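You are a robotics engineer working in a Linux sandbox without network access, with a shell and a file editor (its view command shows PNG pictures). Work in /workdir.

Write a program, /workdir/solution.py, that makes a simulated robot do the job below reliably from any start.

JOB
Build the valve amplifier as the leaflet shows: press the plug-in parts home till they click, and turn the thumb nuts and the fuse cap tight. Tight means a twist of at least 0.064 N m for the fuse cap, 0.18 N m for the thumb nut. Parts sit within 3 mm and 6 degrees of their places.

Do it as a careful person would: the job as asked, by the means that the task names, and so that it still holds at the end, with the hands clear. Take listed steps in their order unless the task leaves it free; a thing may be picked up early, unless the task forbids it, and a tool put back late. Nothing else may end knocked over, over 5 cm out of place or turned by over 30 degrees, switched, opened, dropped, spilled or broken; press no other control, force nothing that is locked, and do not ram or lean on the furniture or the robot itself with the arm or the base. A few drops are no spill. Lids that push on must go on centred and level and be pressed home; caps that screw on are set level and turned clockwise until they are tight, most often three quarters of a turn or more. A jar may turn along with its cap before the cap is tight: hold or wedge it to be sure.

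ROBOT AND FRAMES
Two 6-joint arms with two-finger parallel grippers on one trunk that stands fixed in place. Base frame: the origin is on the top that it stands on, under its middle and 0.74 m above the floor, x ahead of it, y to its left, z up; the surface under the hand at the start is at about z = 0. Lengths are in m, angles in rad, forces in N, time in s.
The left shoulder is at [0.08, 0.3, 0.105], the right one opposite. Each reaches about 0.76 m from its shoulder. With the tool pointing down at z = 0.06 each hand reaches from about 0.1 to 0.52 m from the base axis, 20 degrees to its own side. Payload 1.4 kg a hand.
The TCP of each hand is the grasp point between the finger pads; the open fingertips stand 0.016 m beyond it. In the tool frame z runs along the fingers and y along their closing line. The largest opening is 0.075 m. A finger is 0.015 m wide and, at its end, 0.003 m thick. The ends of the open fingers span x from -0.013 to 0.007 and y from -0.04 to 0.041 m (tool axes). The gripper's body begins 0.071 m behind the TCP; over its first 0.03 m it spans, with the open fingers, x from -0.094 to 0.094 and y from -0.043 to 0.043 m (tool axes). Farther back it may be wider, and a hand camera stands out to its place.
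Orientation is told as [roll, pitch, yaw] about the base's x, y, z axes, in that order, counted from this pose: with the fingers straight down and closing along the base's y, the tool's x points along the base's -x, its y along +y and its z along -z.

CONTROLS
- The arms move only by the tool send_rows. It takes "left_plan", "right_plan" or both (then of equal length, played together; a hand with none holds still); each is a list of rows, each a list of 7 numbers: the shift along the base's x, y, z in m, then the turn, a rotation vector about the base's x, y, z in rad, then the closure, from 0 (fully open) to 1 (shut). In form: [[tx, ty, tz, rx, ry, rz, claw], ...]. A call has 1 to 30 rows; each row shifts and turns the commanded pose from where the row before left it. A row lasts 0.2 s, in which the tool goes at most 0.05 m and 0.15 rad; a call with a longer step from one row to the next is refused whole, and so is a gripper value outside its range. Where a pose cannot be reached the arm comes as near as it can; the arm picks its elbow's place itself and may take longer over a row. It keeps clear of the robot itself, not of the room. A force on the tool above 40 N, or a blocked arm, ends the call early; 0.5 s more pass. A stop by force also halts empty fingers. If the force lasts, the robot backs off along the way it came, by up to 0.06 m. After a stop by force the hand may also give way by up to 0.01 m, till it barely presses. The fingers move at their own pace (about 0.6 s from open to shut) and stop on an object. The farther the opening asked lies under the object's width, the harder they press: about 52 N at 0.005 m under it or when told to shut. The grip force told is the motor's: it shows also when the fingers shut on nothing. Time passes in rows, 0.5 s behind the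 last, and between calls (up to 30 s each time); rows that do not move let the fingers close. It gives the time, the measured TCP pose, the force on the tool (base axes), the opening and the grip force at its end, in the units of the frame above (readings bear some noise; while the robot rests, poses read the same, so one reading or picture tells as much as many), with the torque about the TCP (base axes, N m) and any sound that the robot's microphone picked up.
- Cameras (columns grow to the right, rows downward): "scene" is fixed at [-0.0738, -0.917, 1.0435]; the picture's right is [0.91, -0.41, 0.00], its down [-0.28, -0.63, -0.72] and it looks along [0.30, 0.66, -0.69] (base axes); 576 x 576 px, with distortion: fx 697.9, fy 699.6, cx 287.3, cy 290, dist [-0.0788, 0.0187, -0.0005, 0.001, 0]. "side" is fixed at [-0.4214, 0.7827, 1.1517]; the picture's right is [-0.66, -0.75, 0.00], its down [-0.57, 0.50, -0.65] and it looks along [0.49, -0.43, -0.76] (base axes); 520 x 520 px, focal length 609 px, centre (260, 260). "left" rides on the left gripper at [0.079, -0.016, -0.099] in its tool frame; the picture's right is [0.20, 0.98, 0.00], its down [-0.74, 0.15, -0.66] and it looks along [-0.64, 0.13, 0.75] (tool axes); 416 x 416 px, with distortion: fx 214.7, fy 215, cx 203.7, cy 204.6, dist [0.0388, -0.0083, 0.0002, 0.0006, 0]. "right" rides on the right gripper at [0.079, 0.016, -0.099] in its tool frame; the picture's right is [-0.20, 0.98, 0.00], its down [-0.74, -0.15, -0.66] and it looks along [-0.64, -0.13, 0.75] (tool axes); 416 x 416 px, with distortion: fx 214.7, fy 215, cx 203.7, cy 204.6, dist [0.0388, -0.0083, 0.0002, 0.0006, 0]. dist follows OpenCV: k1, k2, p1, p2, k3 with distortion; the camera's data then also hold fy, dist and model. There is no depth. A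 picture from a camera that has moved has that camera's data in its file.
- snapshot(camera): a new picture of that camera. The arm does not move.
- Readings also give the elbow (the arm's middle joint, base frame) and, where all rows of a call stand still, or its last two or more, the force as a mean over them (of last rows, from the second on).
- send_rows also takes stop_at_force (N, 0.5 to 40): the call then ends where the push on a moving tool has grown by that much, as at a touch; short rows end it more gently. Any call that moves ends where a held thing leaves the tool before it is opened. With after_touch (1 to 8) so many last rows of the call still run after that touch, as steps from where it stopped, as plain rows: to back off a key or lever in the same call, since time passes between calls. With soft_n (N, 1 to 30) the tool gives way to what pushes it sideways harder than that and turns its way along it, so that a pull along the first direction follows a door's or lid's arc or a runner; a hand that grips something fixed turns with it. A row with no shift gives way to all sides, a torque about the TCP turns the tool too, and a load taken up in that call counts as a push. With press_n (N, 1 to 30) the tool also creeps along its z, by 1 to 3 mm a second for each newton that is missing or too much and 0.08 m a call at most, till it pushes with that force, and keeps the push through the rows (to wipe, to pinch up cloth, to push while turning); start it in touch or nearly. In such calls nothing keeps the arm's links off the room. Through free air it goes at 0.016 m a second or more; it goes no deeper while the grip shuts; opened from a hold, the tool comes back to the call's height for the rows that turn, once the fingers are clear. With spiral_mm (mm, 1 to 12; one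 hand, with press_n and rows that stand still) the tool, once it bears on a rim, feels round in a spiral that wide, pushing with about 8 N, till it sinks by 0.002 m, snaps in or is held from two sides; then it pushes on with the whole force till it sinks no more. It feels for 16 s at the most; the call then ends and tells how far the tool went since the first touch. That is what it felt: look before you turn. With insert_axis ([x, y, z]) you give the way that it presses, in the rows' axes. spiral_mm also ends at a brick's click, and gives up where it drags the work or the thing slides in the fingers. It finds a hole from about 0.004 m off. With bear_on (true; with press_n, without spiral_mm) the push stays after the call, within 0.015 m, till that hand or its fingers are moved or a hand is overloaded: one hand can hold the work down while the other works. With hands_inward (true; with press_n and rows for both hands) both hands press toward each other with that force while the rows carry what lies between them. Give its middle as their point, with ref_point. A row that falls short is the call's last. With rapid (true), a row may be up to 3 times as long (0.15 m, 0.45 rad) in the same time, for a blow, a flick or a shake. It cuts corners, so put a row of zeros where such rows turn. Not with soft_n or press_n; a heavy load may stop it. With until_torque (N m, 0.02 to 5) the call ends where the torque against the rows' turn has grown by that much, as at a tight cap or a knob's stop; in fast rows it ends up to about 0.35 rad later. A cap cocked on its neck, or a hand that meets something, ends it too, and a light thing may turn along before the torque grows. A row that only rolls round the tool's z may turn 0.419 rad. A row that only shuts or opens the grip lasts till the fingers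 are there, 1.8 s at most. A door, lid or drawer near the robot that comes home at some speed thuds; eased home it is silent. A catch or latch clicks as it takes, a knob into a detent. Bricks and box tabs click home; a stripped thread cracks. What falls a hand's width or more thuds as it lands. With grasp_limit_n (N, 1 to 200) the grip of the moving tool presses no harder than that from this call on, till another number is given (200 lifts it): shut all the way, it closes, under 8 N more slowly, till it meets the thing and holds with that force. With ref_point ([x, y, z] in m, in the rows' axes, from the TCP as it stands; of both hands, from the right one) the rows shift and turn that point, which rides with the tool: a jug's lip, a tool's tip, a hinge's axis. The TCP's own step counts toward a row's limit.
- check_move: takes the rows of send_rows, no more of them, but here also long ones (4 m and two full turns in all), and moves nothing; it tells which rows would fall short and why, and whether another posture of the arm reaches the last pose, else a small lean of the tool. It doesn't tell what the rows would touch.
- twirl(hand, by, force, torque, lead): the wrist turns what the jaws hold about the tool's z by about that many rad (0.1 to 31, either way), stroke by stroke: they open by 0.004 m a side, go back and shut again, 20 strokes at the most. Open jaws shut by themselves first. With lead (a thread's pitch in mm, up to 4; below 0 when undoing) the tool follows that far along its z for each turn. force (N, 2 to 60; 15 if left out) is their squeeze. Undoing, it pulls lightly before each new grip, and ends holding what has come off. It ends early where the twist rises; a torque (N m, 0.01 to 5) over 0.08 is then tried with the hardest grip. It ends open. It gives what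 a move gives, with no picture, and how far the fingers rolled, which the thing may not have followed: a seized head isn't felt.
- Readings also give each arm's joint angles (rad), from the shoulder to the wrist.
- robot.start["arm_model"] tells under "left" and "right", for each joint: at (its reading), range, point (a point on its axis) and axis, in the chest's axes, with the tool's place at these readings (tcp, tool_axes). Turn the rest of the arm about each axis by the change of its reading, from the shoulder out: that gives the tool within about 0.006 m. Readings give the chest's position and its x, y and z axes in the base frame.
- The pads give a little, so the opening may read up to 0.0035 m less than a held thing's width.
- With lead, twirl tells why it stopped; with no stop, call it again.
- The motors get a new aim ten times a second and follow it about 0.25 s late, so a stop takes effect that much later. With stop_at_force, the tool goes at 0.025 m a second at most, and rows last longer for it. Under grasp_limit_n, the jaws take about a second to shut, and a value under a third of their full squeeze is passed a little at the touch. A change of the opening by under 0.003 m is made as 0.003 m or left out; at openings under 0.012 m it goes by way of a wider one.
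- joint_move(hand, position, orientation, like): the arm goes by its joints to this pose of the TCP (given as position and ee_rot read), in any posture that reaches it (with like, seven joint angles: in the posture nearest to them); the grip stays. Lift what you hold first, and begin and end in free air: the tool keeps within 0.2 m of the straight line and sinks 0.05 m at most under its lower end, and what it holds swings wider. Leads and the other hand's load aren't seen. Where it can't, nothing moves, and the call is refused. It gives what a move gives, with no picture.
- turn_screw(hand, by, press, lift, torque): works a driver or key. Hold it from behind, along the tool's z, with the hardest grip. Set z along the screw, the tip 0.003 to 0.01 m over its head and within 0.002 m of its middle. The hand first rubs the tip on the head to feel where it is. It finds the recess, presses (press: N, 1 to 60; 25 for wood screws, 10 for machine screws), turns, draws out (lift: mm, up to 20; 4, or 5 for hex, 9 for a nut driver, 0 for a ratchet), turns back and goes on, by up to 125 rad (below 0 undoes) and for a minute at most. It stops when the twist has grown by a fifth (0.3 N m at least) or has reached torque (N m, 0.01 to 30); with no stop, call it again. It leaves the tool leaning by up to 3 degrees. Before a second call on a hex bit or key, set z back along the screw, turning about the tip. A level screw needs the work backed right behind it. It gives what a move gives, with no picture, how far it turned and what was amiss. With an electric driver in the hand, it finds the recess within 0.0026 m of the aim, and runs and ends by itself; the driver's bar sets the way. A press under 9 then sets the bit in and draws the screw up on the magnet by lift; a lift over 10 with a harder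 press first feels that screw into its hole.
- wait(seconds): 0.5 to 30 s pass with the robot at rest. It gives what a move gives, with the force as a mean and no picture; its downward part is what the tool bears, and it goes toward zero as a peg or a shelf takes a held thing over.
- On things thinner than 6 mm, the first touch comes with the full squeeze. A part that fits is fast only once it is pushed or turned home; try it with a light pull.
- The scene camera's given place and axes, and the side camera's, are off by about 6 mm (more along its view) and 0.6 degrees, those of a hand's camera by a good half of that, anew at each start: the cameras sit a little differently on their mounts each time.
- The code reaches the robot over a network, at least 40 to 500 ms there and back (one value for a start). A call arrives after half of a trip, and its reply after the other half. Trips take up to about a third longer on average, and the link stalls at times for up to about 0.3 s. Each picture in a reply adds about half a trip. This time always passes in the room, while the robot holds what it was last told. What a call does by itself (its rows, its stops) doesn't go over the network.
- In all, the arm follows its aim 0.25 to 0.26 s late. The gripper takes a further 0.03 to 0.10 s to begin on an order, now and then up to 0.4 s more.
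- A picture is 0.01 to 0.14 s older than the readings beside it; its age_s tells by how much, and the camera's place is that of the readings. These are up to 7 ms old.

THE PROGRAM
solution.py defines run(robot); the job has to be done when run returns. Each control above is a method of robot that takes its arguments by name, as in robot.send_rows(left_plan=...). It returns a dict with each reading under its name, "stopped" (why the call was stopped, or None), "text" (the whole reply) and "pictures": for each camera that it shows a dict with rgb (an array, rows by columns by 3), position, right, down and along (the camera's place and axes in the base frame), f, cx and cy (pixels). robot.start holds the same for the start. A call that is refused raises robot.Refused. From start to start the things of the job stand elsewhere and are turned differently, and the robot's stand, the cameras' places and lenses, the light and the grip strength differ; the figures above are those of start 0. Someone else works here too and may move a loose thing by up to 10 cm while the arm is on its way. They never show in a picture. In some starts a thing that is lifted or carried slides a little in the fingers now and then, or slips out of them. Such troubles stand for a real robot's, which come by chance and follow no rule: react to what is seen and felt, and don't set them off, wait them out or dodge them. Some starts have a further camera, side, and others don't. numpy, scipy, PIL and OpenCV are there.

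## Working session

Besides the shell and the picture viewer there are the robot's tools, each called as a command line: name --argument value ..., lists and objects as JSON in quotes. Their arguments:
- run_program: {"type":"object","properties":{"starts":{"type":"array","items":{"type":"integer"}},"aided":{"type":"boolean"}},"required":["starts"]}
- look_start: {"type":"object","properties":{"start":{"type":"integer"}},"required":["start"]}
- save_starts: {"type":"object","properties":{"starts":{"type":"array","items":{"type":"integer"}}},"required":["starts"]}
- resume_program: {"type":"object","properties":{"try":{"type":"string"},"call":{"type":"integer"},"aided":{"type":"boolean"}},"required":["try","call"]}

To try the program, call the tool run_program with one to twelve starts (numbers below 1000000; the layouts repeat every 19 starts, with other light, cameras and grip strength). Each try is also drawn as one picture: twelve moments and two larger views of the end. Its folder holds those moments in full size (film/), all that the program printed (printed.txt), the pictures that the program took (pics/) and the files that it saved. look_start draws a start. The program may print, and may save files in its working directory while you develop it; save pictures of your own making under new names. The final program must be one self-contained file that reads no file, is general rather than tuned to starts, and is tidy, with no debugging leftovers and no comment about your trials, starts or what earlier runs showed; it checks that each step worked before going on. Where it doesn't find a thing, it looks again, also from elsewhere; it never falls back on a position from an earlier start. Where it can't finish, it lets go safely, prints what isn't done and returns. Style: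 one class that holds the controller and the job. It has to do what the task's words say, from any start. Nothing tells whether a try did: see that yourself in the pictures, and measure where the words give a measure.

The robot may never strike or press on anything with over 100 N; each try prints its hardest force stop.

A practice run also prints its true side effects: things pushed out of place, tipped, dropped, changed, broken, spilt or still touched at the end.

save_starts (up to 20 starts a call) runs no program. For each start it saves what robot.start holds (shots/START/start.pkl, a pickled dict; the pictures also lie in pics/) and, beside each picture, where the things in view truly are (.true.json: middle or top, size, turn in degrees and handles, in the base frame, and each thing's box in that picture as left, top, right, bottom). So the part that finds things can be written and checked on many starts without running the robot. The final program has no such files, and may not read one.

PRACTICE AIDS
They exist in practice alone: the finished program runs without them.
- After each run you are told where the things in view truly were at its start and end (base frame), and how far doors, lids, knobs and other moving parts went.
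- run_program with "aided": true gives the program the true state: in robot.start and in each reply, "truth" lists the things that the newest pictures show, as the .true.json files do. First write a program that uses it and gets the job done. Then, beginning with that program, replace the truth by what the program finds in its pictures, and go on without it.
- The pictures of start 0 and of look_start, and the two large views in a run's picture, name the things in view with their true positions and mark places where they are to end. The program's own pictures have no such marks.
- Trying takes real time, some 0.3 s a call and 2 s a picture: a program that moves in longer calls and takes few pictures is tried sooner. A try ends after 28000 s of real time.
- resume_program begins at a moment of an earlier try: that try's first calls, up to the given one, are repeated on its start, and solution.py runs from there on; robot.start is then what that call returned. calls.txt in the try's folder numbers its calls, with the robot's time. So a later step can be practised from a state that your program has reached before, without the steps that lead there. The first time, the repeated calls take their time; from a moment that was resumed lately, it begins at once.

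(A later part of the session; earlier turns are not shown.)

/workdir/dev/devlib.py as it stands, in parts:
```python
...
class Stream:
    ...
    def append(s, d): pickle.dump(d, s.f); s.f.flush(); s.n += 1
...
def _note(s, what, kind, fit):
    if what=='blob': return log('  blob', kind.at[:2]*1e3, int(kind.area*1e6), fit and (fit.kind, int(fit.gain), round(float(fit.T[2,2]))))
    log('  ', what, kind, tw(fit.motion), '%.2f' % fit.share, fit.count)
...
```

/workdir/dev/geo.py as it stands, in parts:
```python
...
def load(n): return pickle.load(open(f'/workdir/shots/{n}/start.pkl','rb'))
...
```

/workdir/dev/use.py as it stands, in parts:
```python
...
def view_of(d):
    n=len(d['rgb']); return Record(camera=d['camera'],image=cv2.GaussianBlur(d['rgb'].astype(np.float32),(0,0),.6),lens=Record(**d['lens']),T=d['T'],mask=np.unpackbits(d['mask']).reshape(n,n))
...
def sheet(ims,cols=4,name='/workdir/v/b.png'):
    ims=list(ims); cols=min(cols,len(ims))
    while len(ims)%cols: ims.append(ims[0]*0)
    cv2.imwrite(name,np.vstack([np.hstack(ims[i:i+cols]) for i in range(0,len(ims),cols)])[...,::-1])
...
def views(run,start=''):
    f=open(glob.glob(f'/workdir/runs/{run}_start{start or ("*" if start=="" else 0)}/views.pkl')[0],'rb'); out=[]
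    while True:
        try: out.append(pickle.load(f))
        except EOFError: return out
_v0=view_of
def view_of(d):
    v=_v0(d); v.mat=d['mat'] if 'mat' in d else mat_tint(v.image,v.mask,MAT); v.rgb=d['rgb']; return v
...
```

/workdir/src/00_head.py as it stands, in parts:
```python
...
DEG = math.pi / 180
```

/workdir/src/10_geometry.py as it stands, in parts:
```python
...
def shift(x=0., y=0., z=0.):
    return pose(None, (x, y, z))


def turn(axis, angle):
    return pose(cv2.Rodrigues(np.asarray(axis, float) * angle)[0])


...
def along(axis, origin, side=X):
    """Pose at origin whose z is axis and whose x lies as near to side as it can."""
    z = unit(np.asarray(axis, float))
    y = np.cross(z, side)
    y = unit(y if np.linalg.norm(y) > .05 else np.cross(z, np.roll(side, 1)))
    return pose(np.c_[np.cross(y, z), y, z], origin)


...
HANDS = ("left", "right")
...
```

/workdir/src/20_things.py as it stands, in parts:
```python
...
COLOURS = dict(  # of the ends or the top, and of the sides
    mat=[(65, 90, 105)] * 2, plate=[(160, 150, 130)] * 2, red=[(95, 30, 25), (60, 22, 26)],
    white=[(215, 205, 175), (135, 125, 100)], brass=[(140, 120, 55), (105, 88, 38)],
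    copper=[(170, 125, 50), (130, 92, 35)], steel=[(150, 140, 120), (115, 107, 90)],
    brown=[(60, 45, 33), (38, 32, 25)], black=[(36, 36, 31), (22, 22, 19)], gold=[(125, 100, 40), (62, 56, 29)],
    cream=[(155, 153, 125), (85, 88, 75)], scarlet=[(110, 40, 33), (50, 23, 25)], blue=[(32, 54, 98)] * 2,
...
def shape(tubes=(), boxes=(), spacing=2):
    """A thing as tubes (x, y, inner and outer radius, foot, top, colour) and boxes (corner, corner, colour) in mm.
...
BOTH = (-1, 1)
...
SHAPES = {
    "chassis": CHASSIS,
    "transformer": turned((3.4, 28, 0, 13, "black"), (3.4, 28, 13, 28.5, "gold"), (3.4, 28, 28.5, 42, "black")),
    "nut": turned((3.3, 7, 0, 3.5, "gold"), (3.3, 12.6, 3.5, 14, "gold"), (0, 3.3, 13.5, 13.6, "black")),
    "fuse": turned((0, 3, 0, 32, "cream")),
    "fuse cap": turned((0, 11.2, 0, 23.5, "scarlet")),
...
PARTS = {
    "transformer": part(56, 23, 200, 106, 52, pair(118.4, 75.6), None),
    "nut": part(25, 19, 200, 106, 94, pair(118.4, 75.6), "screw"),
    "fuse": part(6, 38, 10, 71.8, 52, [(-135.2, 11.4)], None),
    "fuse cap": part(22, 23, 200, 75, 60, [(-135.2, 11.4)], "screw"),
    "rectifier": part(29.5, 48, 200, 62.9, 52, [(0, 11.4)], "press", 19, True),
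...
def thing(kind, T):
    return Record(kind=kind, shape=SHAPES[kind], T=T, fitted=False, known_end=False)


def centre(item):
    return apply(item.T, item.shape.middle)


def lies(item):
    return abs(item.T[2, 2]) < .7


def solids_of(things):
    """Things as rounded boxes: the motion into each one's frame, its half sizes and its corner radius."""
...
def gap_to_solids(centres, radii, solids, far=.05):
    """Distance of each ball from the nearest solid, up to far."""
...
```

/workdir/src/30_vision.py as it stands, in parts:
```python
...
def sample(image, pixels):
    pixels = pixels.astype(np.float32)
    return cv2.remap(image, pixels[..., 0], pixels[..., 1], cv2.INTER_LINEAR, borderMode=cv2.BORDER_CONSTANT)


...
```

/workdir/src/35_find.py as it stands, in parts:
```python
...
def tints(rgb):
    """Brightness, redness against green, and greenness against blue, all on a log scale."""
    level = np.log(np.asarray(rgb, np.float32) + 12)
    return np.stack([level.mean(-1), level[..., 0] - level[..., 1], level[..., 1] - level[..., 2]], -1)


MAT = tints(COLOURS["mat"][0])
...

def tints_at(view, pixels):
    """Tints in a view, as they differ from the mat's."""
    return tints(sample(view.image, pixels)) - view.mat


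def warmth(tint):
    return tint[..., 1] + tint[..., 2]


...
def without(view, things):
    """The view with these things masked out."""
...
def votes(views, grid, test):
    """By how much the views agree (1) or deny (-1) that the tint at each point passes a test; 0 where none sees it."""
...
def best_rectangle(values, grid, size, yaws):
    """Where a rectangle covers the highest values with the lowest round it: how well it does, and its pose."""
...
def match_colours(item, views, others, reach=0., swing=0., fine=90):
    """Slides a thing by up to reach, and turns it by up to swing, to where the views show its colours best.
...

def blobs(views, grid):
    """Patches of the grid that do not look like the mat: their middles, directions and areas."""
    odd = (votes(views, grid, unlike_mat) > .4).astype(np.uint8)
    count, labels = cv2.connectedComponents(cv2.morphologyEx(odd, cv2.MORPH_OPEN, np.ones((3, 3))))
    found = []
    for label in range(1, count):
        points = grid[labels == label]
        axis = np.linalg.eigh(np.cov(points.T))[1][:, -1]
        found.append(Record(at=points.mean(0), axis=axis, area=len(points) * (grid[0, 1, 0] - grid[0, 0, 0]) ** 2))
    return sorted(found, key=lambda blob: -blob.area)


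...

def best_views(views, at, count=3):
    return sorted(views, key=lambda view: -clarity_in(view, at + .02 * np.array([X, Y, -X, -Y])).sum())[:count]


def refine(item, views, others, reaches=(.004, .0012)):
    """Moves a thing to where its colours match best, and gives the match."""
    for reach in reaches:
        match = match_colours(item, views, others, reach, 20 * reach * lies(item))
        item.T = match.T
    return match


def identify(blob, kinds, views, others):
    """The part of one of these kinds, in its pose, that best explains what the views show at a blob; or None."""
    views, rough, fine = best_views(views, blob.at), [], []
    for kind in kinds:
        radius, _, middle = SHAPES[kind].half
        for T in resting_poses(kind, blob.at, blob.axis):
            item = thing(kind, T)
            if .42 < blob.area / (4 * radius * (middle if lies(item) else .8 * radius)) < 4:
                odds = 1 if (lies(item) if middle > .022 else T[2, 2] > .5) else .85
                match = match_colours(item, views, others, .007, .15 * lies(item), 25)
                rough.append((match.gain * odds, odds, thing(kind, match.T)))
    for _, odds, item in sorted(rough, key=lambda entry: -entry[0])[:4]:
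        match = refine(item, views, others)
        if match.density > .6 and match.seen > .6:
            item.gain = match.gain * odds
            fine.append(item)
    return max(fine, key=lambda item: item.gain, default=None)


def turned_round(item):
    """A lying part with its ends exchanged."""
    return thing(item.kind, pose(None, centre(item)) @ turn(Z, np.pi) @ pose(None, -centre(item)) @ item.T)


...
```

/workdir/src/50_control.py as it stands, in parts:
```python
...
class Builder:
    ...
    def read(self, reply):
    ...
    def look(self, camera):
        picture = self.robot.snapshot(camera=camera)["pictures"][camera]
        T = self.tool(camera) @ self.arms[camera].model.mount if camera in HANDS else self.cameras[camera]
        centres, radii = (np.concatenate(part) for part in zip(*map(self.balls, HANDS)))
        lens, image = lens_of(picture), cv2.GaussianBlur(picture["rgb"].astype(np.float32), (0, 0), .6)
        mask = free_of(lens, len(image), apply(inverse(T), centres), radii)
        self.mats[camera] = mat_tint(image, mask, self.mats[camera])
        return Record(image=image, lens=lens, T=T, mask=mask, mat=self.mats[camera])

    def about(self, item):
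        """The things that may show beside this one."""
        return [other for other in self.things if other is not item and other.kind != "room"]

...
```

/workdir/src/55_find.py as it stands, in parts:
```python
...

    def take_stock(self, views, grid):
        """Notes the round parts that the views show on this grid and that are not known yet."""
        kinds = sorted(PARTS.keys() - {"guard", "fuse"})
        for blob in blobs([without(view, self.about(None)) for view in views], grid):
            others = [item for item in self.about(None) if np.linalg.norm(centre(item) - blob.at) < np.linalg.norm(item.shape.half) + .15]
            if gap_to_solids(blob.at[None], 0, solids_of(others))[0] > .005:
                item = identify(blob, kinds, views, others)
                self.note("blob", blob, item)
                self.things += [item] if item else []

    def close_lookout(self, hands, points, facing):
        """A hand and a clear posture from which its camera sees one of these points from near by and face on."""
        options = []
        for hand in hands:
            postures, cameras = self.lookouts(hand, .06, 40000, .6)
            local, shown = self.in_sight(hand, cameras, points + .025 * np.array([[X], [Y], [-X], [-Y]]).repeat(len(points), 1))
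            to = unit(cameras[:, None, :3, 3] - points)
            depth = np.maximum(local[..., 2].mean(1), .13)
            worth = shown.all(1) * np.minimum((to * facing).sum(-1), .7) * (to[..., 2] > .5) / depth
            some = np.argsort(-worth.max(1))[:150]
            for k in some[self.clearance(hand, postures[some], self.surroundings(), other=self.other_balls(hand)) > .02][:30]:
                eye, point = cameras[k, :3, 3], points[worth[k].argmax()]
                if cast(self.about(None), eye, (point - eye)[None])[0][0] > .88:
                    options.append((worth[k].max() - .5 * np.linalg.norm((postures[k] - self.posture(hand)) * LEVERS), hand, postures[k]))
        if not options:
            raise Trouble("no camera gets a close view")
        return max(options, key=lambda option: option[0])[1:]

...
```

```bash
cd /workdir && cat dev/xlib.py dev/use.py dev/f3.py dev/f3.sh dev/x10.py lg.sh
```

```text
NAMES={'ceramic fuse':'fuse','output transformer':'transformer','valve guard':'guard','rectifier valve':'rectifier','screening can':'can','fluted knob':'knob','thumb nut':'nut'}
def truth_things(b,start):
    tr=json.load(open(f'/workdir/shots/{start}/pics/000_scene.true.json'))['things']; c=tr[0]
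    F=b.chassis.T@inverse(planar(*c['centre'][:2],c['yaw']*DEG)); b.F=F; out=[]
    for t in tr[1:]:
        k=NAMES.get(t['name'],t['name']); s=SHAPES[k]
        T=pose(None,t['centre'])@turn(Z,t['yaw']*DEG)
        if t['tilt']>45: T=T@turn(Y,np.pi/2)
        out.append(thing(k,F@T@shift(*-s.middle)))
    return out
def truth_of(b,kind,near):
    L=[t for t in (b.truth or []) if NAMES.get(t['name'],t['name'])==kind]
    if not L: return None
    t=min(L,key=lambda t:np.linalg.norm(apply(b.F,t['centre'])-near)); c=b.truth[0]
    C=inverse(planar(*c['centre'][:2],c['yaw']*DEG)) if 'chassis' in c['name'] else inverse(b.chassis.T)@b.F
    return 'truth in chassis',apply(C,t['centre'])*1e3,'world',apply(b.F,t['centre'])*1e3,'tilt',t['tilt'],'yaw',t['yaw'],t.get('foot_top_z')
def rolls(T,h,n=24,tilts=(0,)):
    return np.array([T@turn(Z,a)@shift(z=h)@turn(Y,t*DEG)@DOWN for t in tilts for a in np.arange(n)*2*np.pi/n])
def choose(b,hand,poses,lift,width,skip,rollpref=0):
    steps=np.array([[shift(z=z)@T for z in np.linspace(.005,lift,4)] for T in poses]); q=b.reach(hand,steps)
    gap=b.clearance(hand,q,b.surroundings(skip),width,None,b.balls(OTHER[hand])).min(1)
    sc=np.minimum(gap,.012)+.004*np.minimum(joint_margin(q).min(1),.2)-.001*abs(np.nan_to_num(q[:,0,5])-rollpref)
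    k=int(np.argmax(sc))
    if gap[k]<.001: raise Trouble('no grasp')
    return poses[k]
def st(b,hand,tag,T=None):
    a=b.arms[hand]; r=b.reply
    log(tag,'n',b.robot.n,'tool',mm(inverse(b.chassis.T)@b.tool(hand)) if T is None else ('err',tw(inverse(T)@b.tool(hand))),'F',a.force,'M',np.round(a.torque*100),'w %.1f'%(a.width*1e3),'g',r[hand+'_grip_force'],
        [l[:250] for l in r['text'].split('\n') if not l.startswith(('left','right','chest','t:'))] or '')
def pick_up(b,hand,it,h,force,lift=.06,w=None):
    b.tag='pick '+it.kind; w=w or min(OPEN,2*it.shape.half[0]+.025)
    G=choose(b,hand,rolls(it.T,h),lift,w,[it]); b.arms[hand].claw=1-w/OPEN
    b.travel(hand,b.reach(hand,shift(z=lift)@G),rest=2); v=b.look(hand)
    f=fit_edges(it,[v],b.about(it),it.T,[0,0,0,.005,.005,.001],(10,6,3,2)); log('fit',it.kind,tw(f.motion),'%.2f'%f.share,f.count)
    G=f.T@inverse(it.T)@G; it.T=f.T
    b.glide(hand,G,rest=1); st(b,hand,'at',G); b.settle(hand,G); st(b,hand,'settled',G); b.look(hand)
    b.set_fingers(hand,0,grasp_limit_n=force); st(b,hand,'shut',G); a=b.arms[hand]; a.load=it; a.grip=inverse(b.tool(hand))@it.T; log('grip',tw(a.grip@inverse(DOWN@shift(z=-h))))
    a.grip=DOWN@shift(z=-h); b.glide(hand,shift(z=lift)@G,rest=2); st(b,hand,'lifted'); in_hand(b,hand)
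    if b.reply['stopped']: raise Trouble('lost')
def in_hand(b,hand,v=None):
    a=b.arms[hand]; v=v or b.look(hand); T=b.tool(hand)
    f=fit_edges(a.load,[v],b.about(a.load),T,[.01,.03,0,.002,.001,.001],(8,5,3,2)); log('in hand',tw(f.motion),'%.2f'%f.share,f.count,'model',apply(inverse(b.chassis.T),centre(a.load))*1e3,'world',centre(a.load)*1e3,truth_of(b,a.load.kind,centre(a.load)))
    return f
def sight(b,hand):
    v=b.look(hand); f=fit_edges(b.chassis,[v],b.about(b.chassis),v.T,[.01]*3+[.002]*3,(5,3,2,2)); a=b.arms[hand]
    M=b.chassis.T@inverse(f.T); T=b.tool(hand); log('sight',tw(inverse(T)@M@T),'%.2f'%f.share,f.count); a.trim=M@a.trim; v.T=M@v.T; b.read(b.reply); return v
def hover(b,hand,S,up,rollpref=0):
    a=b.arms[hand]; it=a.load; b.tag='place '+it.kind; h=a.grip[2,3]
    G=choose(b,hand,rolls(S,h),up,a.width+.012,[it],rollpref); b.travel(hand,b.reach(hand,shift(z=up+.008)@G)); b.glide(hand,shift(z=up)@G,rest=2)
    in_hand(b,hand,sight(b,hand)); b.settle(hand,shift(z=up)@G); st(b,hand,'hover',shift(z=up)@G); return G
def let_go(b,hand,up=.035):
    a=b.arms[hand]; it=a.load; b.set_fingers(hand,min(OPEN,a.width+.014)); a.load=None; st(b,hand,'opened')
    T=shift(z=up)@b.tool(hand); b.glide(hand,T,rest=2); st(b,hand,'away',T); b.look(hand); log(truth_of(b,it.kind,centre(it))); a.trim=np.eye(4)
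def find(b,kind,k=0): return [t for t in b.things if t.kind==kind][k]
def spot(b,x,y,z): return b.chassis.T@shift(x*MM,y*MM,z*MM)
def lying(b,start):
    P=truth_things(b,start)
    for t in P:
        if abs(t.T[2,2])<.5:
            c=centre(t); ax=t.T[:3,2]
            if 'valve' in t.kind: ax=-t.T[:3,1]
            if t.kind=='capacitor': ax=-ax
            t.T=along(ax,c,Z)@shift(*-t.shape.middle)
    return P
def near(b,kind,x,y): return min([t for t in b.things if t.kind==kind],key=lambda t:np.hypot(*(centre(t)[:2]-[x,y])))
def place_of(b,kind,k): return b.chassis.T@shift(*PARTS[kind].places[k])

def setup16(b):
    b.restore('/workdir/runs/006_start16/state_cal.pkl'); b.things+=lying(b,16)
    b.things+=[thing('leaflet',shift(.58,-.07,0)@turn(Y,.4)),thing('rack',planar(.3475,.245,np.pi/2))]
def scan(b,h,P,span=4,step=.8):
    a=b.arms[h]; K=PARTS[a.load.kind]; b.check_load(h,b.sight(h)); b.glide(h,b.aim_at(h,shift(z=K.entry+.004)@P),rest=1); b.check_load(h,b.sight(h)); b.trace(h,'above',P)
    T0=b.aim_at(h,shift(z=K.entry+.004)@P); c=np.zeros(3); last=None
    for ax in (0,1):
        u=unit(T0[:3,ax]*[1,1,0]); res=[]; good=[]
        for d in np.arange(-span,span+.01,step):
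            T=shift(*(c+u*d*MM))@T0; b.glide(h,T,rest=1); b.settle(h,T,a.grip[2,3],.4*MM,1); p0=(a.load.T-P)[:3,3]
            b.glide(h,shift(z=-.008)@b.tool(h),pace=.15,rest=1,touch=True); p=(a.load.T-P)[:3,3]; dz=(b.height(h)-K.entry)*1e3
            res.append('%.1f,%.1f:%.1f'%(p0@u*1e3,p0@np.cross(Z,u)*1e3,dz)); good.append((dz,p0@u))
            b.glide(h,shift(z=K.entry+.004-b.height(h))@b.tool(h))
        log('scan',ax,' '.join(res)); g=np.array(good); m=g[:,0]<g[:,0].min()+1.2; c=c+u*g[m,1].mean()
    T=shift(*c)@T0; b.glide(h,T,rest=1); b.settle(h,T,a.grip[2,3],.4*MM,2); b.look(h); b.trace(h,'best',P)
def press_test(b,h,P,zs=(3,1,-2,-5,-8,-11)):
    a=b.arms[h]; it=a.load; K=PARTS[it.kind]; T=shift(z=-b.height(h))@b.tool(h)
    for z in zs:
        ok=b.glide(h,shift(z=K.seat+z*MM)@T,pace=.2,rest=2,touch=True); b.trace(h,'press %.0f'%z,P)
        if not ok or 'heard' in b.reply['text']: break
    b.glide(h,shift(z=b.height(h))@T,rest=1); b.let_go(h,shift(z=.05)@b.tool(h)); b.look(h); log(truth_of(b,it.kind,centre(it))); a.trim=np.eye(4)
def sweep(b,h,G,a0,a1,z0,z1,**kw):
    n=int(abs(a1-a0)/.15)+1
    P=np.array([shift(z=z0+(z1-z0)*k/n)@G@turn(Z,a0+(a1-a0)*k/n) for k in range(1,n+1)]); q=b.reach(h,P); assert (joint_margin(q-b.arms[h].model.zero)>0).all(),q
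    r=b.drive(h,q,**kw); return r
def tr(b,h,it): b.look(h); t=truth_of(b,it.kind,centre(it)); log('   ',t and (t[1],t[5],t[7],t[8]))
import sys,time,pickle,json,glob
exec(''.join(open(f).read() for f in sorted(glob.glob('/workdir/src/*.py'))))
np.set_printoptions(precision=1, suppress=True, linewidth=200)
def mm(T): return (np.asarray(T)[:3, 3] * 1e3).round(1)
def tw(T): d = to_twist(T); return np.r_[d[:3] / DEG, d[3:] * 1e3].round(1)
def dev(run): return pickle.load(open(glob.glob(f'/workdir/runs/{run}*/dev.pkl')[0],'rb'))
def view_of(d):
    n=len(d['rgb']); return Record(camera=d['camera'],image=cv2.GaussianBlur(d['rgb'].astype(np.float32),(0,0),.6),lens=Record(**d['lens']),T=d['T'],mask=np.unpackbits(d['mask']).reshape(n,n))
def things_of(d): return [thing(k,T) for k,T in d['things']]
def sheet(ims,cols=4,name='/workdir/v/b.png'):
    ims=list(ims); cols=min(cols,len(ims))
    while len(ims)%cols: ims.append(ims[0]*0)
    cv2.imwrite(name,np.vstack([np.hstack(ims[i:i+cols]) for i in range(0,len(ims),cols)])[...,::-1])
def lab(im,t):
    im=np.ascontiguousarray(im); cv2.putText(im,str(t),(4,16),0,.5,(255,255,0),1); return im
def crop(d,at,half=50,size=400,things=(),gam=.8,text=None):
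    """zoom on a world point, with the things' edges"""
    v=view_of(d); c=project(v.lens,apply(inverse(v.T),at)) if len(at)==3 else np.array(at,float); k=size/2/half
    M=np.array([[k,0,size/2-k*c[0]],[0,k,size/2-k*c[1]]]); im=cv2.warpAffine((255*(d['rgb']/255.)**gam).astype(np.uint8),M,(size,size),flags=cv2.INTER_CUBIC)
    for t in things:
        e=expected_edges(v,t,[o for o in things if o is not t])
        if e:
            for p in e.pixels@M[:,:2].T+M[:,2]: cv2.circle(im,(int(round(p[0])),int(round(p[1]))),1,(0,255,0),-1)
    return lab(im,text if text is not None else f"{d['n']} {d['tag']}")

def views(run,start=''):
    f=open(glob.glob(f'/workdir/runs/{run}_start{start or ("*" if start=="" else 0)}/views.pkl')[0],'rb'); out=[]
    while True:
        try: out.append(pickle.load(f))
        except EOFError: return out
_v0=view_of
def view_of(d):
    v=_v0(d); v.mat=d['mat'] if 'mat' in d else mat_tint(v.image,v.mask,MAT); v.rgb=d['rgb']; return v
exec(open('/workdir/dev/xlib.py').read().split('def truth_of')[0]); 
def truth_parts(ch,start):
    b=Record(chassis=ch); P=truth_things(b,start%19)
    for t in P:
        if abs(t.T[2,2])<.5:
            c=centre(t); ax=t.T[:3,2]
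            if 'valve' in t.kind: ax=-t.T[:3,1]
            if t.kind=='capacitor': ax=-ax
            t.T=along(ax,c,Z)@shift(*-t.shape.middle)
    return P
# replays the survey offline: f3.py run starts...
exec(open('/workdir/dev/use.py').read())
exec(open('/workdir/dev/devlib.py').read().replace("LOG = open('log.txt', 'w')","LOG=open('/dev/null','w')"))
import collections
def builder(run,s,name='cal'):
    b=Dev.__new__(Dev); b.arms={}; b.mats={}; b.random=np.random.default_rng(0); b.restore(f'/workdir/runs/{run}_start{s}/state_{name}.pkl')
    if run=='021':
        b.room.T=shift(y=[.135,.13,.125,.13,.23,-.27,-.175,-.265,.23,.23][s-19]); b.things.append(thing('stand',np.eye(4)))
    return b
def replay(run,s):
    b=builder(run,s); D=[d for d in views(run,s) if d['tag']=='survey']; V=[view_of(d) for d in D]; b.views_of=lambda spots:V; b.survey()
    TP=truth_parts(b.chassis,s); c=collections.Counter(t.kind for t in b.loose()); bad=[]; off={k:c[k] for k in PARTS if c[k]!={'nut':4}.get(k,len(PARTS[k].places))}
    for t in TP:
        it=min(b.loose(),key=lambda u:np.linalg.norm(centre(u)-centre(t))); d=np.linalg.norm(centre(it)-centre(t))
        a=angle_between(it.T[:3,2],t.T[:3,2])/DEG
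        if it.kind!=t.kind or d>.008 or min(a,180-a)>10: bad.append((centre(t),f'{s} {t.kind}>{it.kind} {d*1e3:.0f} {a:.0f}'))
    for it in b.loose():
        if it.kind in off and off[it.kind]>len(PARTS[it.kind].places) and min(np.linalg.norm(centre(it)-centre(t)) for t in TP)>.015: bad.append((centre(it),f'{s} extra {it.kind} {getattr(it,"gain",0):.0f}'))
    print(s,off,[x[1] for x in bad],flush=True); ims=[]
    for at,text in bad:
        v=best_views(V,at)[0]; ims.append(crop(D[[id(x) for x in V].index(id(v))],at,55,260,[t for t in b.about(None) if np.linalg.norm(centre(t)-at)<.3],text=text))
    return ims
if __name__=='__main__':
    ims=[]
    for a in sys.argv[2:]: ims+=replay('021' if int(a)<29 else '022',int(a))
    pickle.dump(ims,open(sys.argv[1],'wb'))
cd /workdir; A=(); B=(); i=0; for s in "$@"; do if (( i%2 )); then B+=($s); else A+=($s); fi; i=$((i+1)); done
python3 dev/f3.py /tmp/i1 "${A[@]}" > /tmp/o1 & python3 dev/f3.py /tmp/i2 "${B[@]}" > /tmp/o2; wait; cat /tmp/o1 /tmp/o2 | sed "s/'//g"
python3 -c "
exec(open('dev/use.py').read())
I=pickle.load(open('/tmp/i1','rb'))+pickle.load(open('/tmp/i2','rb'))
sheet(I or [np.zeros((50,50,3),np.uint8)],6)"
def job(b):
    b.find_chassis(); log('table',b.room.T[1,3]); b.calibrate(); b.checkpoint('cal')
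    b.tag='survey'; b.survey(); b.checkpoint('survey')
    import collections; c=collections.Counter(t.kind for t in b.loose()); print(len(b.loose()),{k:c[k] for k in PARTS if c[k]!={'nut':4}.get(k,len(PARTS[k].places))})
    b.park=lambda h:0; last=None; old=b.travel
    def travel(h,q,*a,**k):
        if np.abs(b.posture(OTHER[h])-PARKED[OTHER[h]]).max()>.1: old(OTHER[h],PARKED[OTHER[h]])
        old(h,q,*a,**k)
    b.travel=travel
    for it in sorted(b.loose(),key=lambda t:-centre(t)[1]):
        if lies(it):
            b.tag='inspect %d'%[id(t) for t in b.things].index(id(it))
            try: b.inspect(it)
            except Trouble as e: log(it.kind,e); print(it.kind,e)
def run(robot): guarded(Dev(robot), job)
#!/bin/bash
cut -c1-${2:-330} /workdir/runs/$1*/log.txt | sed "s/array//g; s/  */ /g; s/[][(),']//g; s/tool err//; s/truth in chassis/TR/"
```

```bash
cd /workdir && time bash dev/f3.sh 30 31 32 33 35 43 44 29
```

```text
30 {can: 3} [30 extra can 2931]
32 {transformer: 3, nut: 3, knob: 3} [32 extra transformer 4737, 32 extra knob 958, 32 extra knob 1125, 32 extra nut 1683]
35 {rectifier: 2, input valve: 1, output valve: 3} [35 input valve>output valve 4 174, 35 extra rectifier 3072]
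44 {nut: 3, knob: 3} [44 extra knob 1556, 44 extra knob 765, 44 extra nut 1429]
31 {nut: 3, rectifier: 0, input valve: 4, output valve: 4, can: 1} [31 rectifier>output valve 10 89, 31 can>can 23 112, 31 capacitor>capacitor 1 11, 31 nut>input valve 28 0, 31 can>can 20 11, 31 extra output valve 1609, 31 extra nut 1583, 31 extra nut 1612, 31 extra nut 1637, 31 extra input valve 530, 31 extra input valve 69]
33 {transformer: 3} [33 extra transformer 2924]
43 {nut: 3, input valve: 3, knob: 3} [43 nut>knob 4 0, 43 extra knob 1609, 43 extra nut 864, 43 extra nut 1691, 43 extra input valve 148]
29 {} [29 rectifier>rectifier 2 80]
real	0m33.606s
user	1m2.951s
sys	0m1.991s
```

View /workdir/v/b.png

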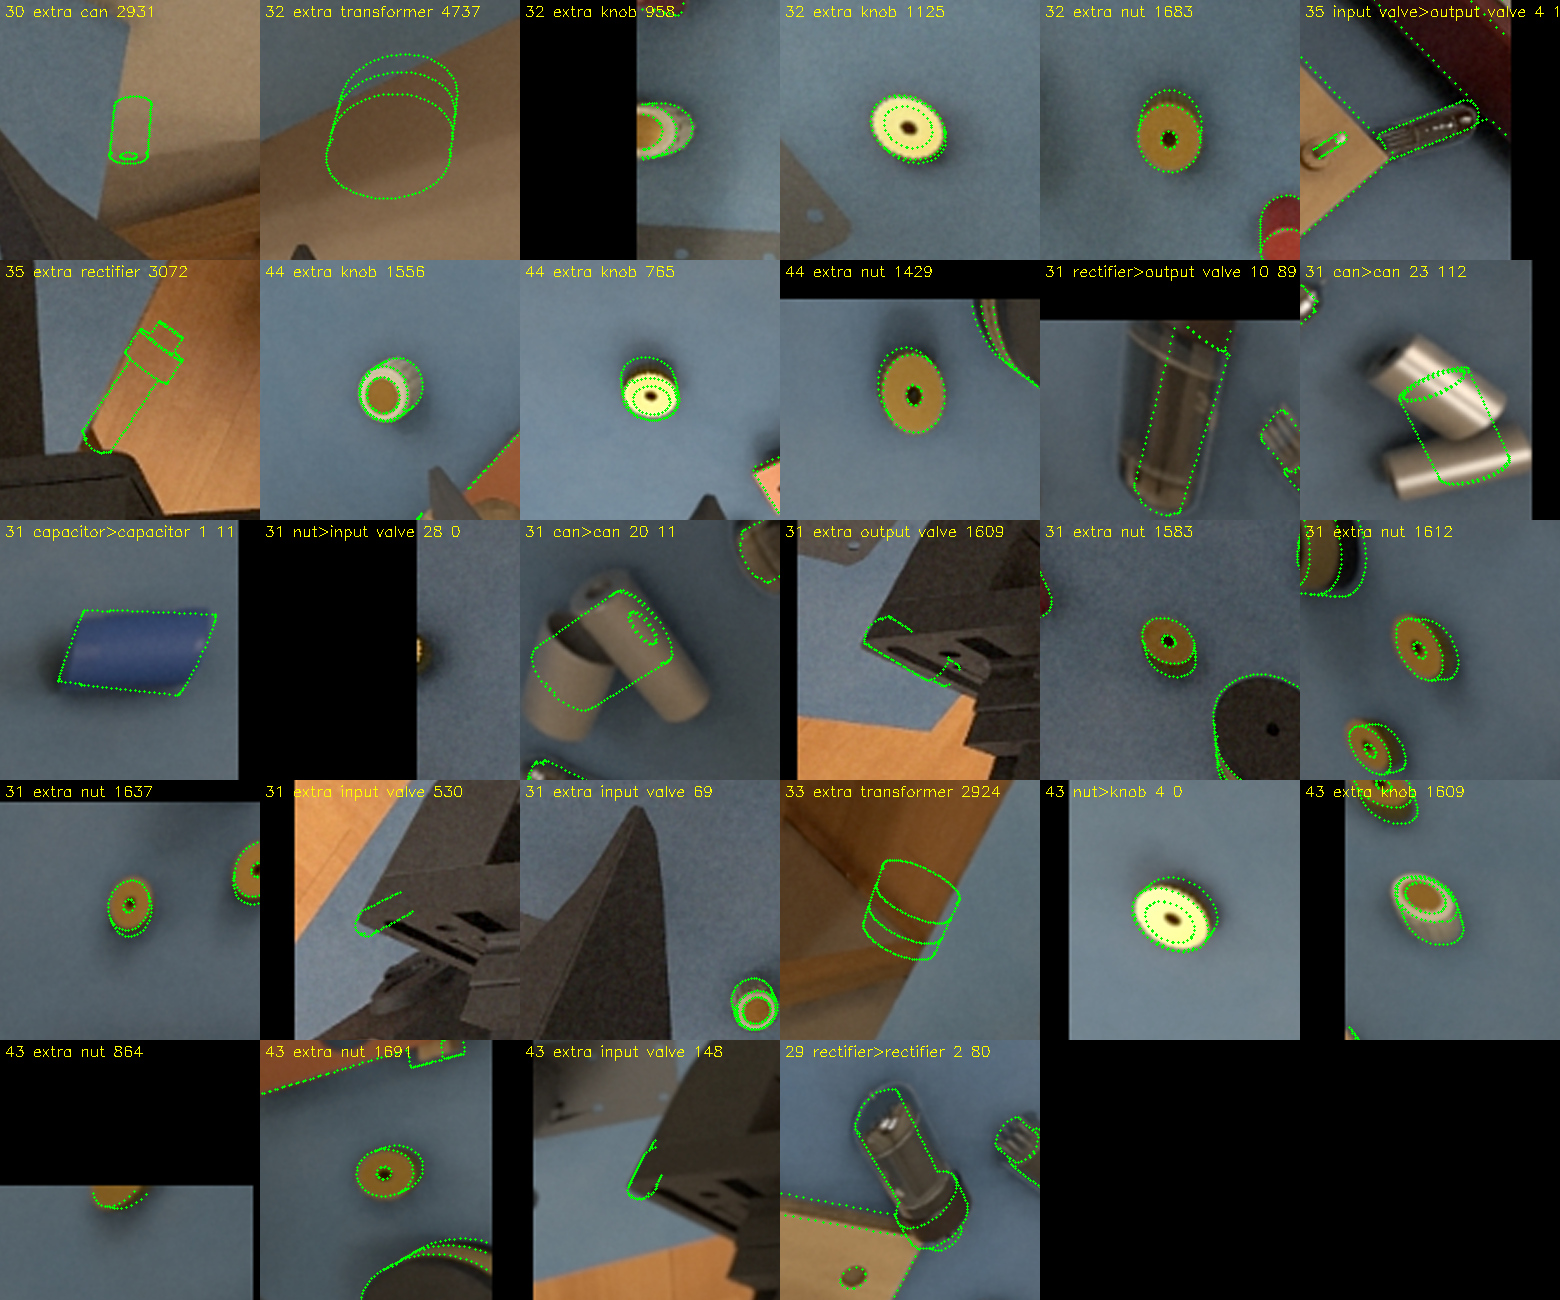

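```bash
cd /workdir && ls runs/022_start31 runs/022_start31/film | head -60; cat runs/022_start31/printed.txt; python3 -c "
import json
for s in (12,):
    for t in json.load(open(f'shots/{s}/pics/000_scene.true.json'))['things']: print(t['name'],t['centre'],t['yaw'],t['tilt'])
"; ls shots
```

```text
runs/022_start31:
calls.txt
calls_log.txt
dev.pkl
film
film.png
log.txt
pics
printed.txt
solution.py
state_cal.pkl
state_survey.pkl
views.pkl

runs/022_start31/film:
00_0s.png
01_21s.png
02_51s.png
03_68s.png
04_87s.png
05_109s.png
06_137s.png
07_166s.png
08_200s.png
09_245s.png
10_310s.png
11_356s.png
21 {'nut': 3, 'rectifier': 0, 'input valve': 4, 'output valve': 4, 'can': 1}
wall 257 cpu 24 calls 146 pics 69
amplifier chassis [0.325, 0.156, 0.055] -171.0 0
ceramic fuse [0.326, 0.37, 0.024] -96.0 0
output transformer [0.416, -0.124, 0.021] -58.0 0
output transformer [0.301, -0.165, 0.021] -135.0 0
valve guard [0.382, -0.292, 0.017] 4.0 0
rectifier valve [0.038, 0.444, 0.015] 72.0 92
fuse cap [0.226, -0.045, 0.012] -122.0 0
input valve [0.494, 0.348, 0.011] 131.0 90
output valve [0.25, 0.456, 0.011] 1.0 90
screening can [0.177, 0.416, 0.013] -80.0 90
capacitor [0.557, 0.5, 0.018] 68.0 90
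fluted knob [0.211, -0.206, 0.01] -158.0 0
thumb nut [0.117, -0.185, 0.007] 30.0 0
input valve [0.056, 0.5, 0.011] 144.0 90
output valve [0.387, 0.625, 0.011] 53.0 90
screening can [0.138, 0.431, 0.013] 157.0 90
0
1
10
11
12
13
14
15
16
17
18
2
3
4
5
6
7
8
9
```

look_start --start 31

```text
t: 0.0
left_position: [0.3997, 0.2964, 0.1303]
left_ee_rot: [-0.007, -0.009, 0.007]
left_contact_force: [-0.1, 0.6, -0.1]
left_ft_torque: [-0.03, 0.0, 0.0]
left_width: 0.0751
left_grip_force: 0.0
left_joint angles: [0.005, 0.433, 0.0, 1.274, 1.426, 1.564, 0.012]
left_elbow: [0.191, 0.2989, 0.345]
right_position: [0.3997, -0.2969, 0.1307]
right_ee_rot: [0.005, -0.007, -0.011]
right_contact_force: [-1.0, -0.6, -0.5]
right_ft_torque: [0.01, 0.02, -0.02]
right_width: 0.0751
right_grip_force: 0.1
right_joint angles: [0.005, 0.435, 0.0, 1.271, 1.429, 1.566, 0.014]
right_elbow: [0.191, -0.299, 0.3451]
chest position: [0.0001, -0.0001, 0.105]
chest axes: [[1.0, 0.0, 0.0], [0.0, 1.0, 0.0], [0.0, 0.0, 1.0]]
pictures: runs/023_start31/pics/000_scene.png, runs/023_start31/pics/000_right.png, runs/023_start31/pics/000_left.png, runs/023_start31/pics/000_side.png
```

```bash
cd /workdir && ls runs/023_start31/pics; python3 -c "
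import cv2,numpy as np
a=cv2.imread('runs/022_start31/pics/000_scene.png'); b=cv2.imread('runs/022_start31/pics/000_side.png'); c=cv2.imread('runs/022_start31/pics/000_left.png')
print(a is None,b is None)
ims=[cv2.resize(x,(800,800),interpolation=cv2.INTER_CUBIC) for x in (a,b) if x is not None]
cv2.imwrite('v/a.png',np.hstack(ims))
"; ls runs/022_start31/pics | head
```

```text
000_left.json
000_left.png
000_right.json
000_right.png
000_scene.json
000_scene.png
000_side.json
000_side.png
False False
000_left.json
000_left.png
000_right.json
000_right.png
000_scene.json
000_scene.png
000_side.json
000_side.png
003_scene.json
003_scene.png
```

View /workdir/runs/023_start31/pics/000_side.png

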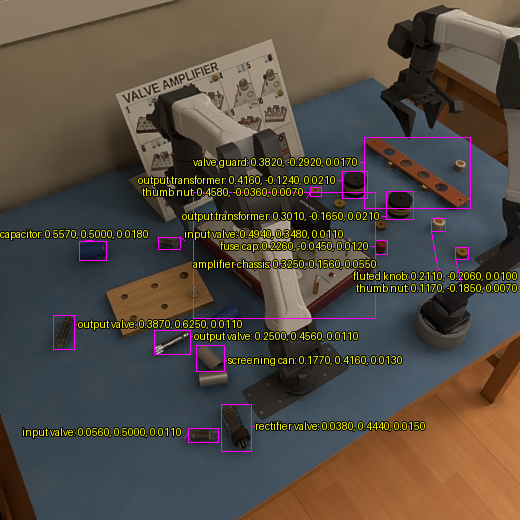

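```bash
cd /workdir && cat > /tmp/t.py <<'E'
exec(open('/workdir/dev/use.py').read())
D=[d for d in views('022',31) if d['tag']=='survey']
ims=[]
for d in D[::3][:12]:
    v=view_of(d); im=d['rgb'].copy(); c,_=cv2.findContours(v.mask,cv2.RETR_LIST,cv2.CHAIN_APPROX_NONE); cv2.drawContours(im,c,-1,(0,255,0),1); ims.append(cv2.resize(im,(330,330),interpolation=cv2.INTER_AREA))
sheet(ims,4)
E
python3 /tmp/t.py
```

```text
(no output)
```

View /workdir/v/b.png

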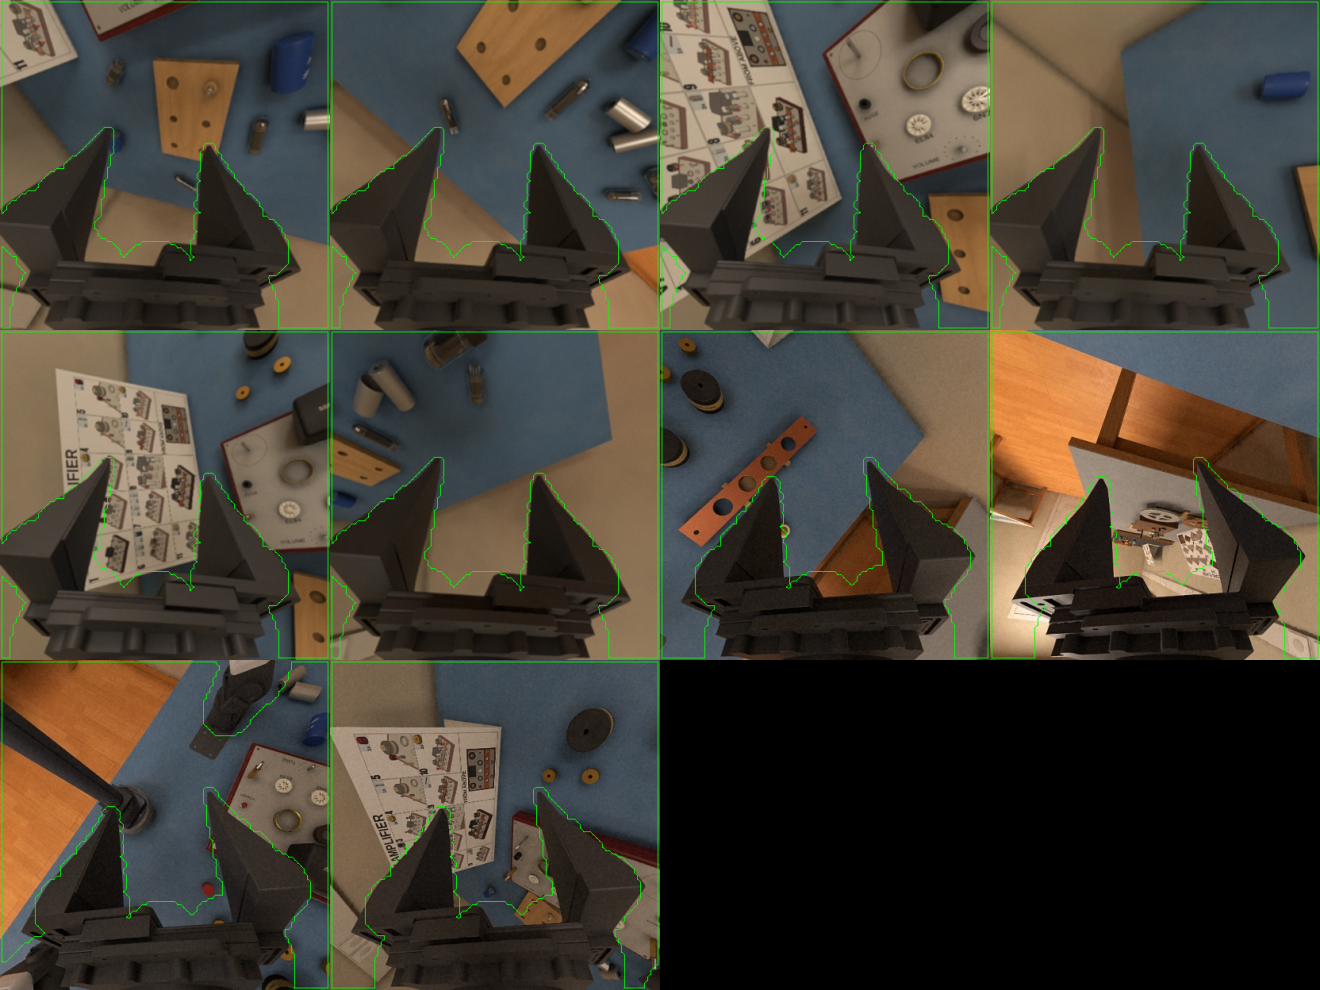

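```bash
cd /workdir && python3 - <<'E'
import re
p='src/35_find.py'; s=open(p).read()
old=s[s.index('def tints_at'):s.index('def warmth')]
s=s.replace(old,'''def tints_at(view, pixels):
    """Tints in a view, as they differ from the mat's; the glare on brass counts as brass."""
    rgb = sample(view.image, pixels)
    glare = (rgb[..., 1] > 200) & (rgb[..., 2] < .8 * rgb[..., 1])
    return np.where(glare[..., None], tints(COLOURS["gold"][0]) - MAT, tints(rgb) - view.mat)


''')
old=s[s.index('def blobs'):s.index('def best_views')]
s=s.replace(old,'''def blobs(odd, grid):
    """The patches of the grid that are marked as odd, the largest first: each with its own piece of the grid."""
    count, labels = cv2.connectedComponents(cv2.morphologyEx(odd.astype(np.uint8), cv2.MORPH_OPEN, np.ones((3, 3))))
    found = []
    for label in range(1, count):
        x, y, width, height = cv2.boundingRect((labels == label).astype(np.uint8))
        piece = np.s_[max(y - 5, 0):y + height + 5, max(x - 5, 0):x + width + 5]
        found.append(Record(grid=grid[piece], cells=labels[piece] == label,
                            area=(labels == label).sum() * (grid[0, 1, 0] - grid[0, 0, 0]) ** 2))
    return sorted(found, key=lambda blob: -blob.area)


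def resting_poses(kind, blob):
    """A round part on a blob, where there is room for it: standing, on its head, and lying either way."""
    radius, _, middle = SHAPES[kind].half
    values, poses = blob.cells.astype(np.float32), []
    score, T = best_rectangle(values, blob.grid, (1.7 * radius,) * 2, [0])
    if score > .17:
        poses += [T, T @ shift(z=2 * middle) @ turn(X, np.pi)]
    score, T = best_rectangle(values, blob.grid, (2 * middle, 2 * radius), np.arange(0, 180, 10) * DEG)
    if score > .17:
        poses += [along(way * T[:3, 0], T[:3, 3] + radius * Z, Z) @ shift(z=-middle) for way in BOTH]
    return poses


''')
old=s[s.index('def identify'):s.index('def turned_round')]
s=s.replace(old,'''def identify(blob, kinds, views, others):
    """The part of one of these kinds, in its pose, that best explains what the views show at a blob; or None."""
    views, rough, fine = best_views(views, blob.grid[blob.cells].mean(0)), [], []
    for kind in kinds:
        for T in resting_poses(kind, blob):
            item = thing(kind, T)
            odds = 1 if (lies(item) if item.shape.half[2] > .022 else T[2, 2] > .5) else .85
            match = match_colours(item, views, others, .007, .15 * lies(item), 25)
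            rough.append((match.gain * odds, odds, thing(kind, match.T)))
    for _, odds, item in sorted(rough, key=lambda entry: -entry[0])[:4]:
        match = refine(item, views, others)
        if match.density > .75 and match.seen > .6 and match.gain > 400:
            item.gain, item.density = match.gain * odds, match.density
            fine.append(item)
    return max(fine, key=lambda item: item.gain, default=None)


''')
open(p,'w').write(s)
p='src/55_find.py'; s=open(p).read()
old=s[s.index('    def take_stock'):s.index('    def close_lookout')]
s=s.replace(old,'''    def take_stock(self, views, grid):
        """Notes the round parts that the views show on this grid and that are not known yet."""
        odd = votes([without(view, self.about(None)) for view in views], grid, unlike_mat)
        if grid.shape[1] > 200:
            off_table = (odd > .4).sum(1) > .7 * (abs(odd) > .4).sum(1)
            odd[np.convolve(off_table, np.ones(11), "same") > 0] = 0
        waiting = blobs(odd > .4, grid)
        while waiting:
            blob = waiting.pop(0)
            at = blob.grid[blob.cells].mean(0)
            others = [item for item in self.about(None) if np.linalg.norm(centre(item) - at) < np.linalg.norm(item.shape.half) + .15]
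            if blob.area > 2e-4 and gap_to_solids(blob.grid[blob.cells], 0, solids_of(others)).max() > .008:
                item = identify(blob, sorted(PARTS.keys() - {"guard", "fuse"}), views, others)
                self.note("blob", blob, item)
                if item:
                    self.things.append(item)
                    waiting += blobs(blob.cells & (gap_to_solids(blob.grid, 0, solids_of([item])) > .004), blob.grid)

''')
open(p,'w').write(s)
p='src/50_control.py'; s=open(p).read()
s=s.replace('''        self.mats[camera] = mat_tint''','''        mask[int(.69 * len(mask)):] *= camera not in HANDS
        self.mats[camera] = mat_tint''')
open(p,'w').write(s)
p='dev/use.py'; s=open(p).read()
s=s.replace("v=_v0(d); v.mat","v=_v0(d); v.mask[int(.69*len(v.mask)):]*=d['camera'] not in HANDS; v.mat")
open(p,'w').write(s)
p='dev/devlib.py'; s=open(p).read()
s=s.replace("kind.at[:2]*1e3, int(kind.area*1e6), fit and (fit.kind, int(fit.gain), round(float(fit.T[2,2])))","kind.grid[kind.cells].mean(0)[:2]*1e3, int(kind.area*1e6), fit and (fit.kind, int(fit.gain), round(fit.density,2), round(float(fit.T[2,2])))")
open(p,'w').write(s)
p='dev/f3.py'; s=open(p).read()
s=s.replace('''{getattr(it,"gain",0):.0f}''','''{getattr(it,"gain",0):.0f} {getattr(it,"density",0):.2f}''').replace("off[it.kind]>len(PARTS[it.kind].places)","off[it.kind]>{'nut':4}.get(it.kind,len(PARTS[it.kind].places))")
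open(p,'w').write(s)
E
time bash dev/f3.sh 19 20 21 22 23 27 28 29 30 31 32 33 34 35 36 37 43 44 45
```

```text
19 {input valve: 3} [19 extra input valve 689 1.45]
21 {} []
23 {} []
28 {nut: 3, knob: 3} [28 nut>knob 3 180, 28 extra knob 1601 2.19]
30 {nut: 5, output valve: 3} [30 extra output valve 1472 1.72, 30 extra nut 1698 3.04, 30 extra nut 1561 2.80, 30 extra nut 541 1.20]
32 {} []
34 {} []
36 {} [36 capacitor>capacitor 4 12]
43 {} []
45 {} []
20 {} []
22 {} []
27 {output valve: 3} [27 extra output valve 686 1.27]
29 {} [29 rectifier>rectifier 2 80]
31 {nut: 3} [31 rectifier>rectifier 2 81, 31 can>can 1 87, 31 nut>knob 97 0, 31 can>can 3 93]
33 {} []
35 {input valve: 1, output valve: 3} [35 input valve>output valve 4 175]
37 {} []
44 {} []
real	1m48.386s
user	3m19.776s
sys	0m4.880s
```

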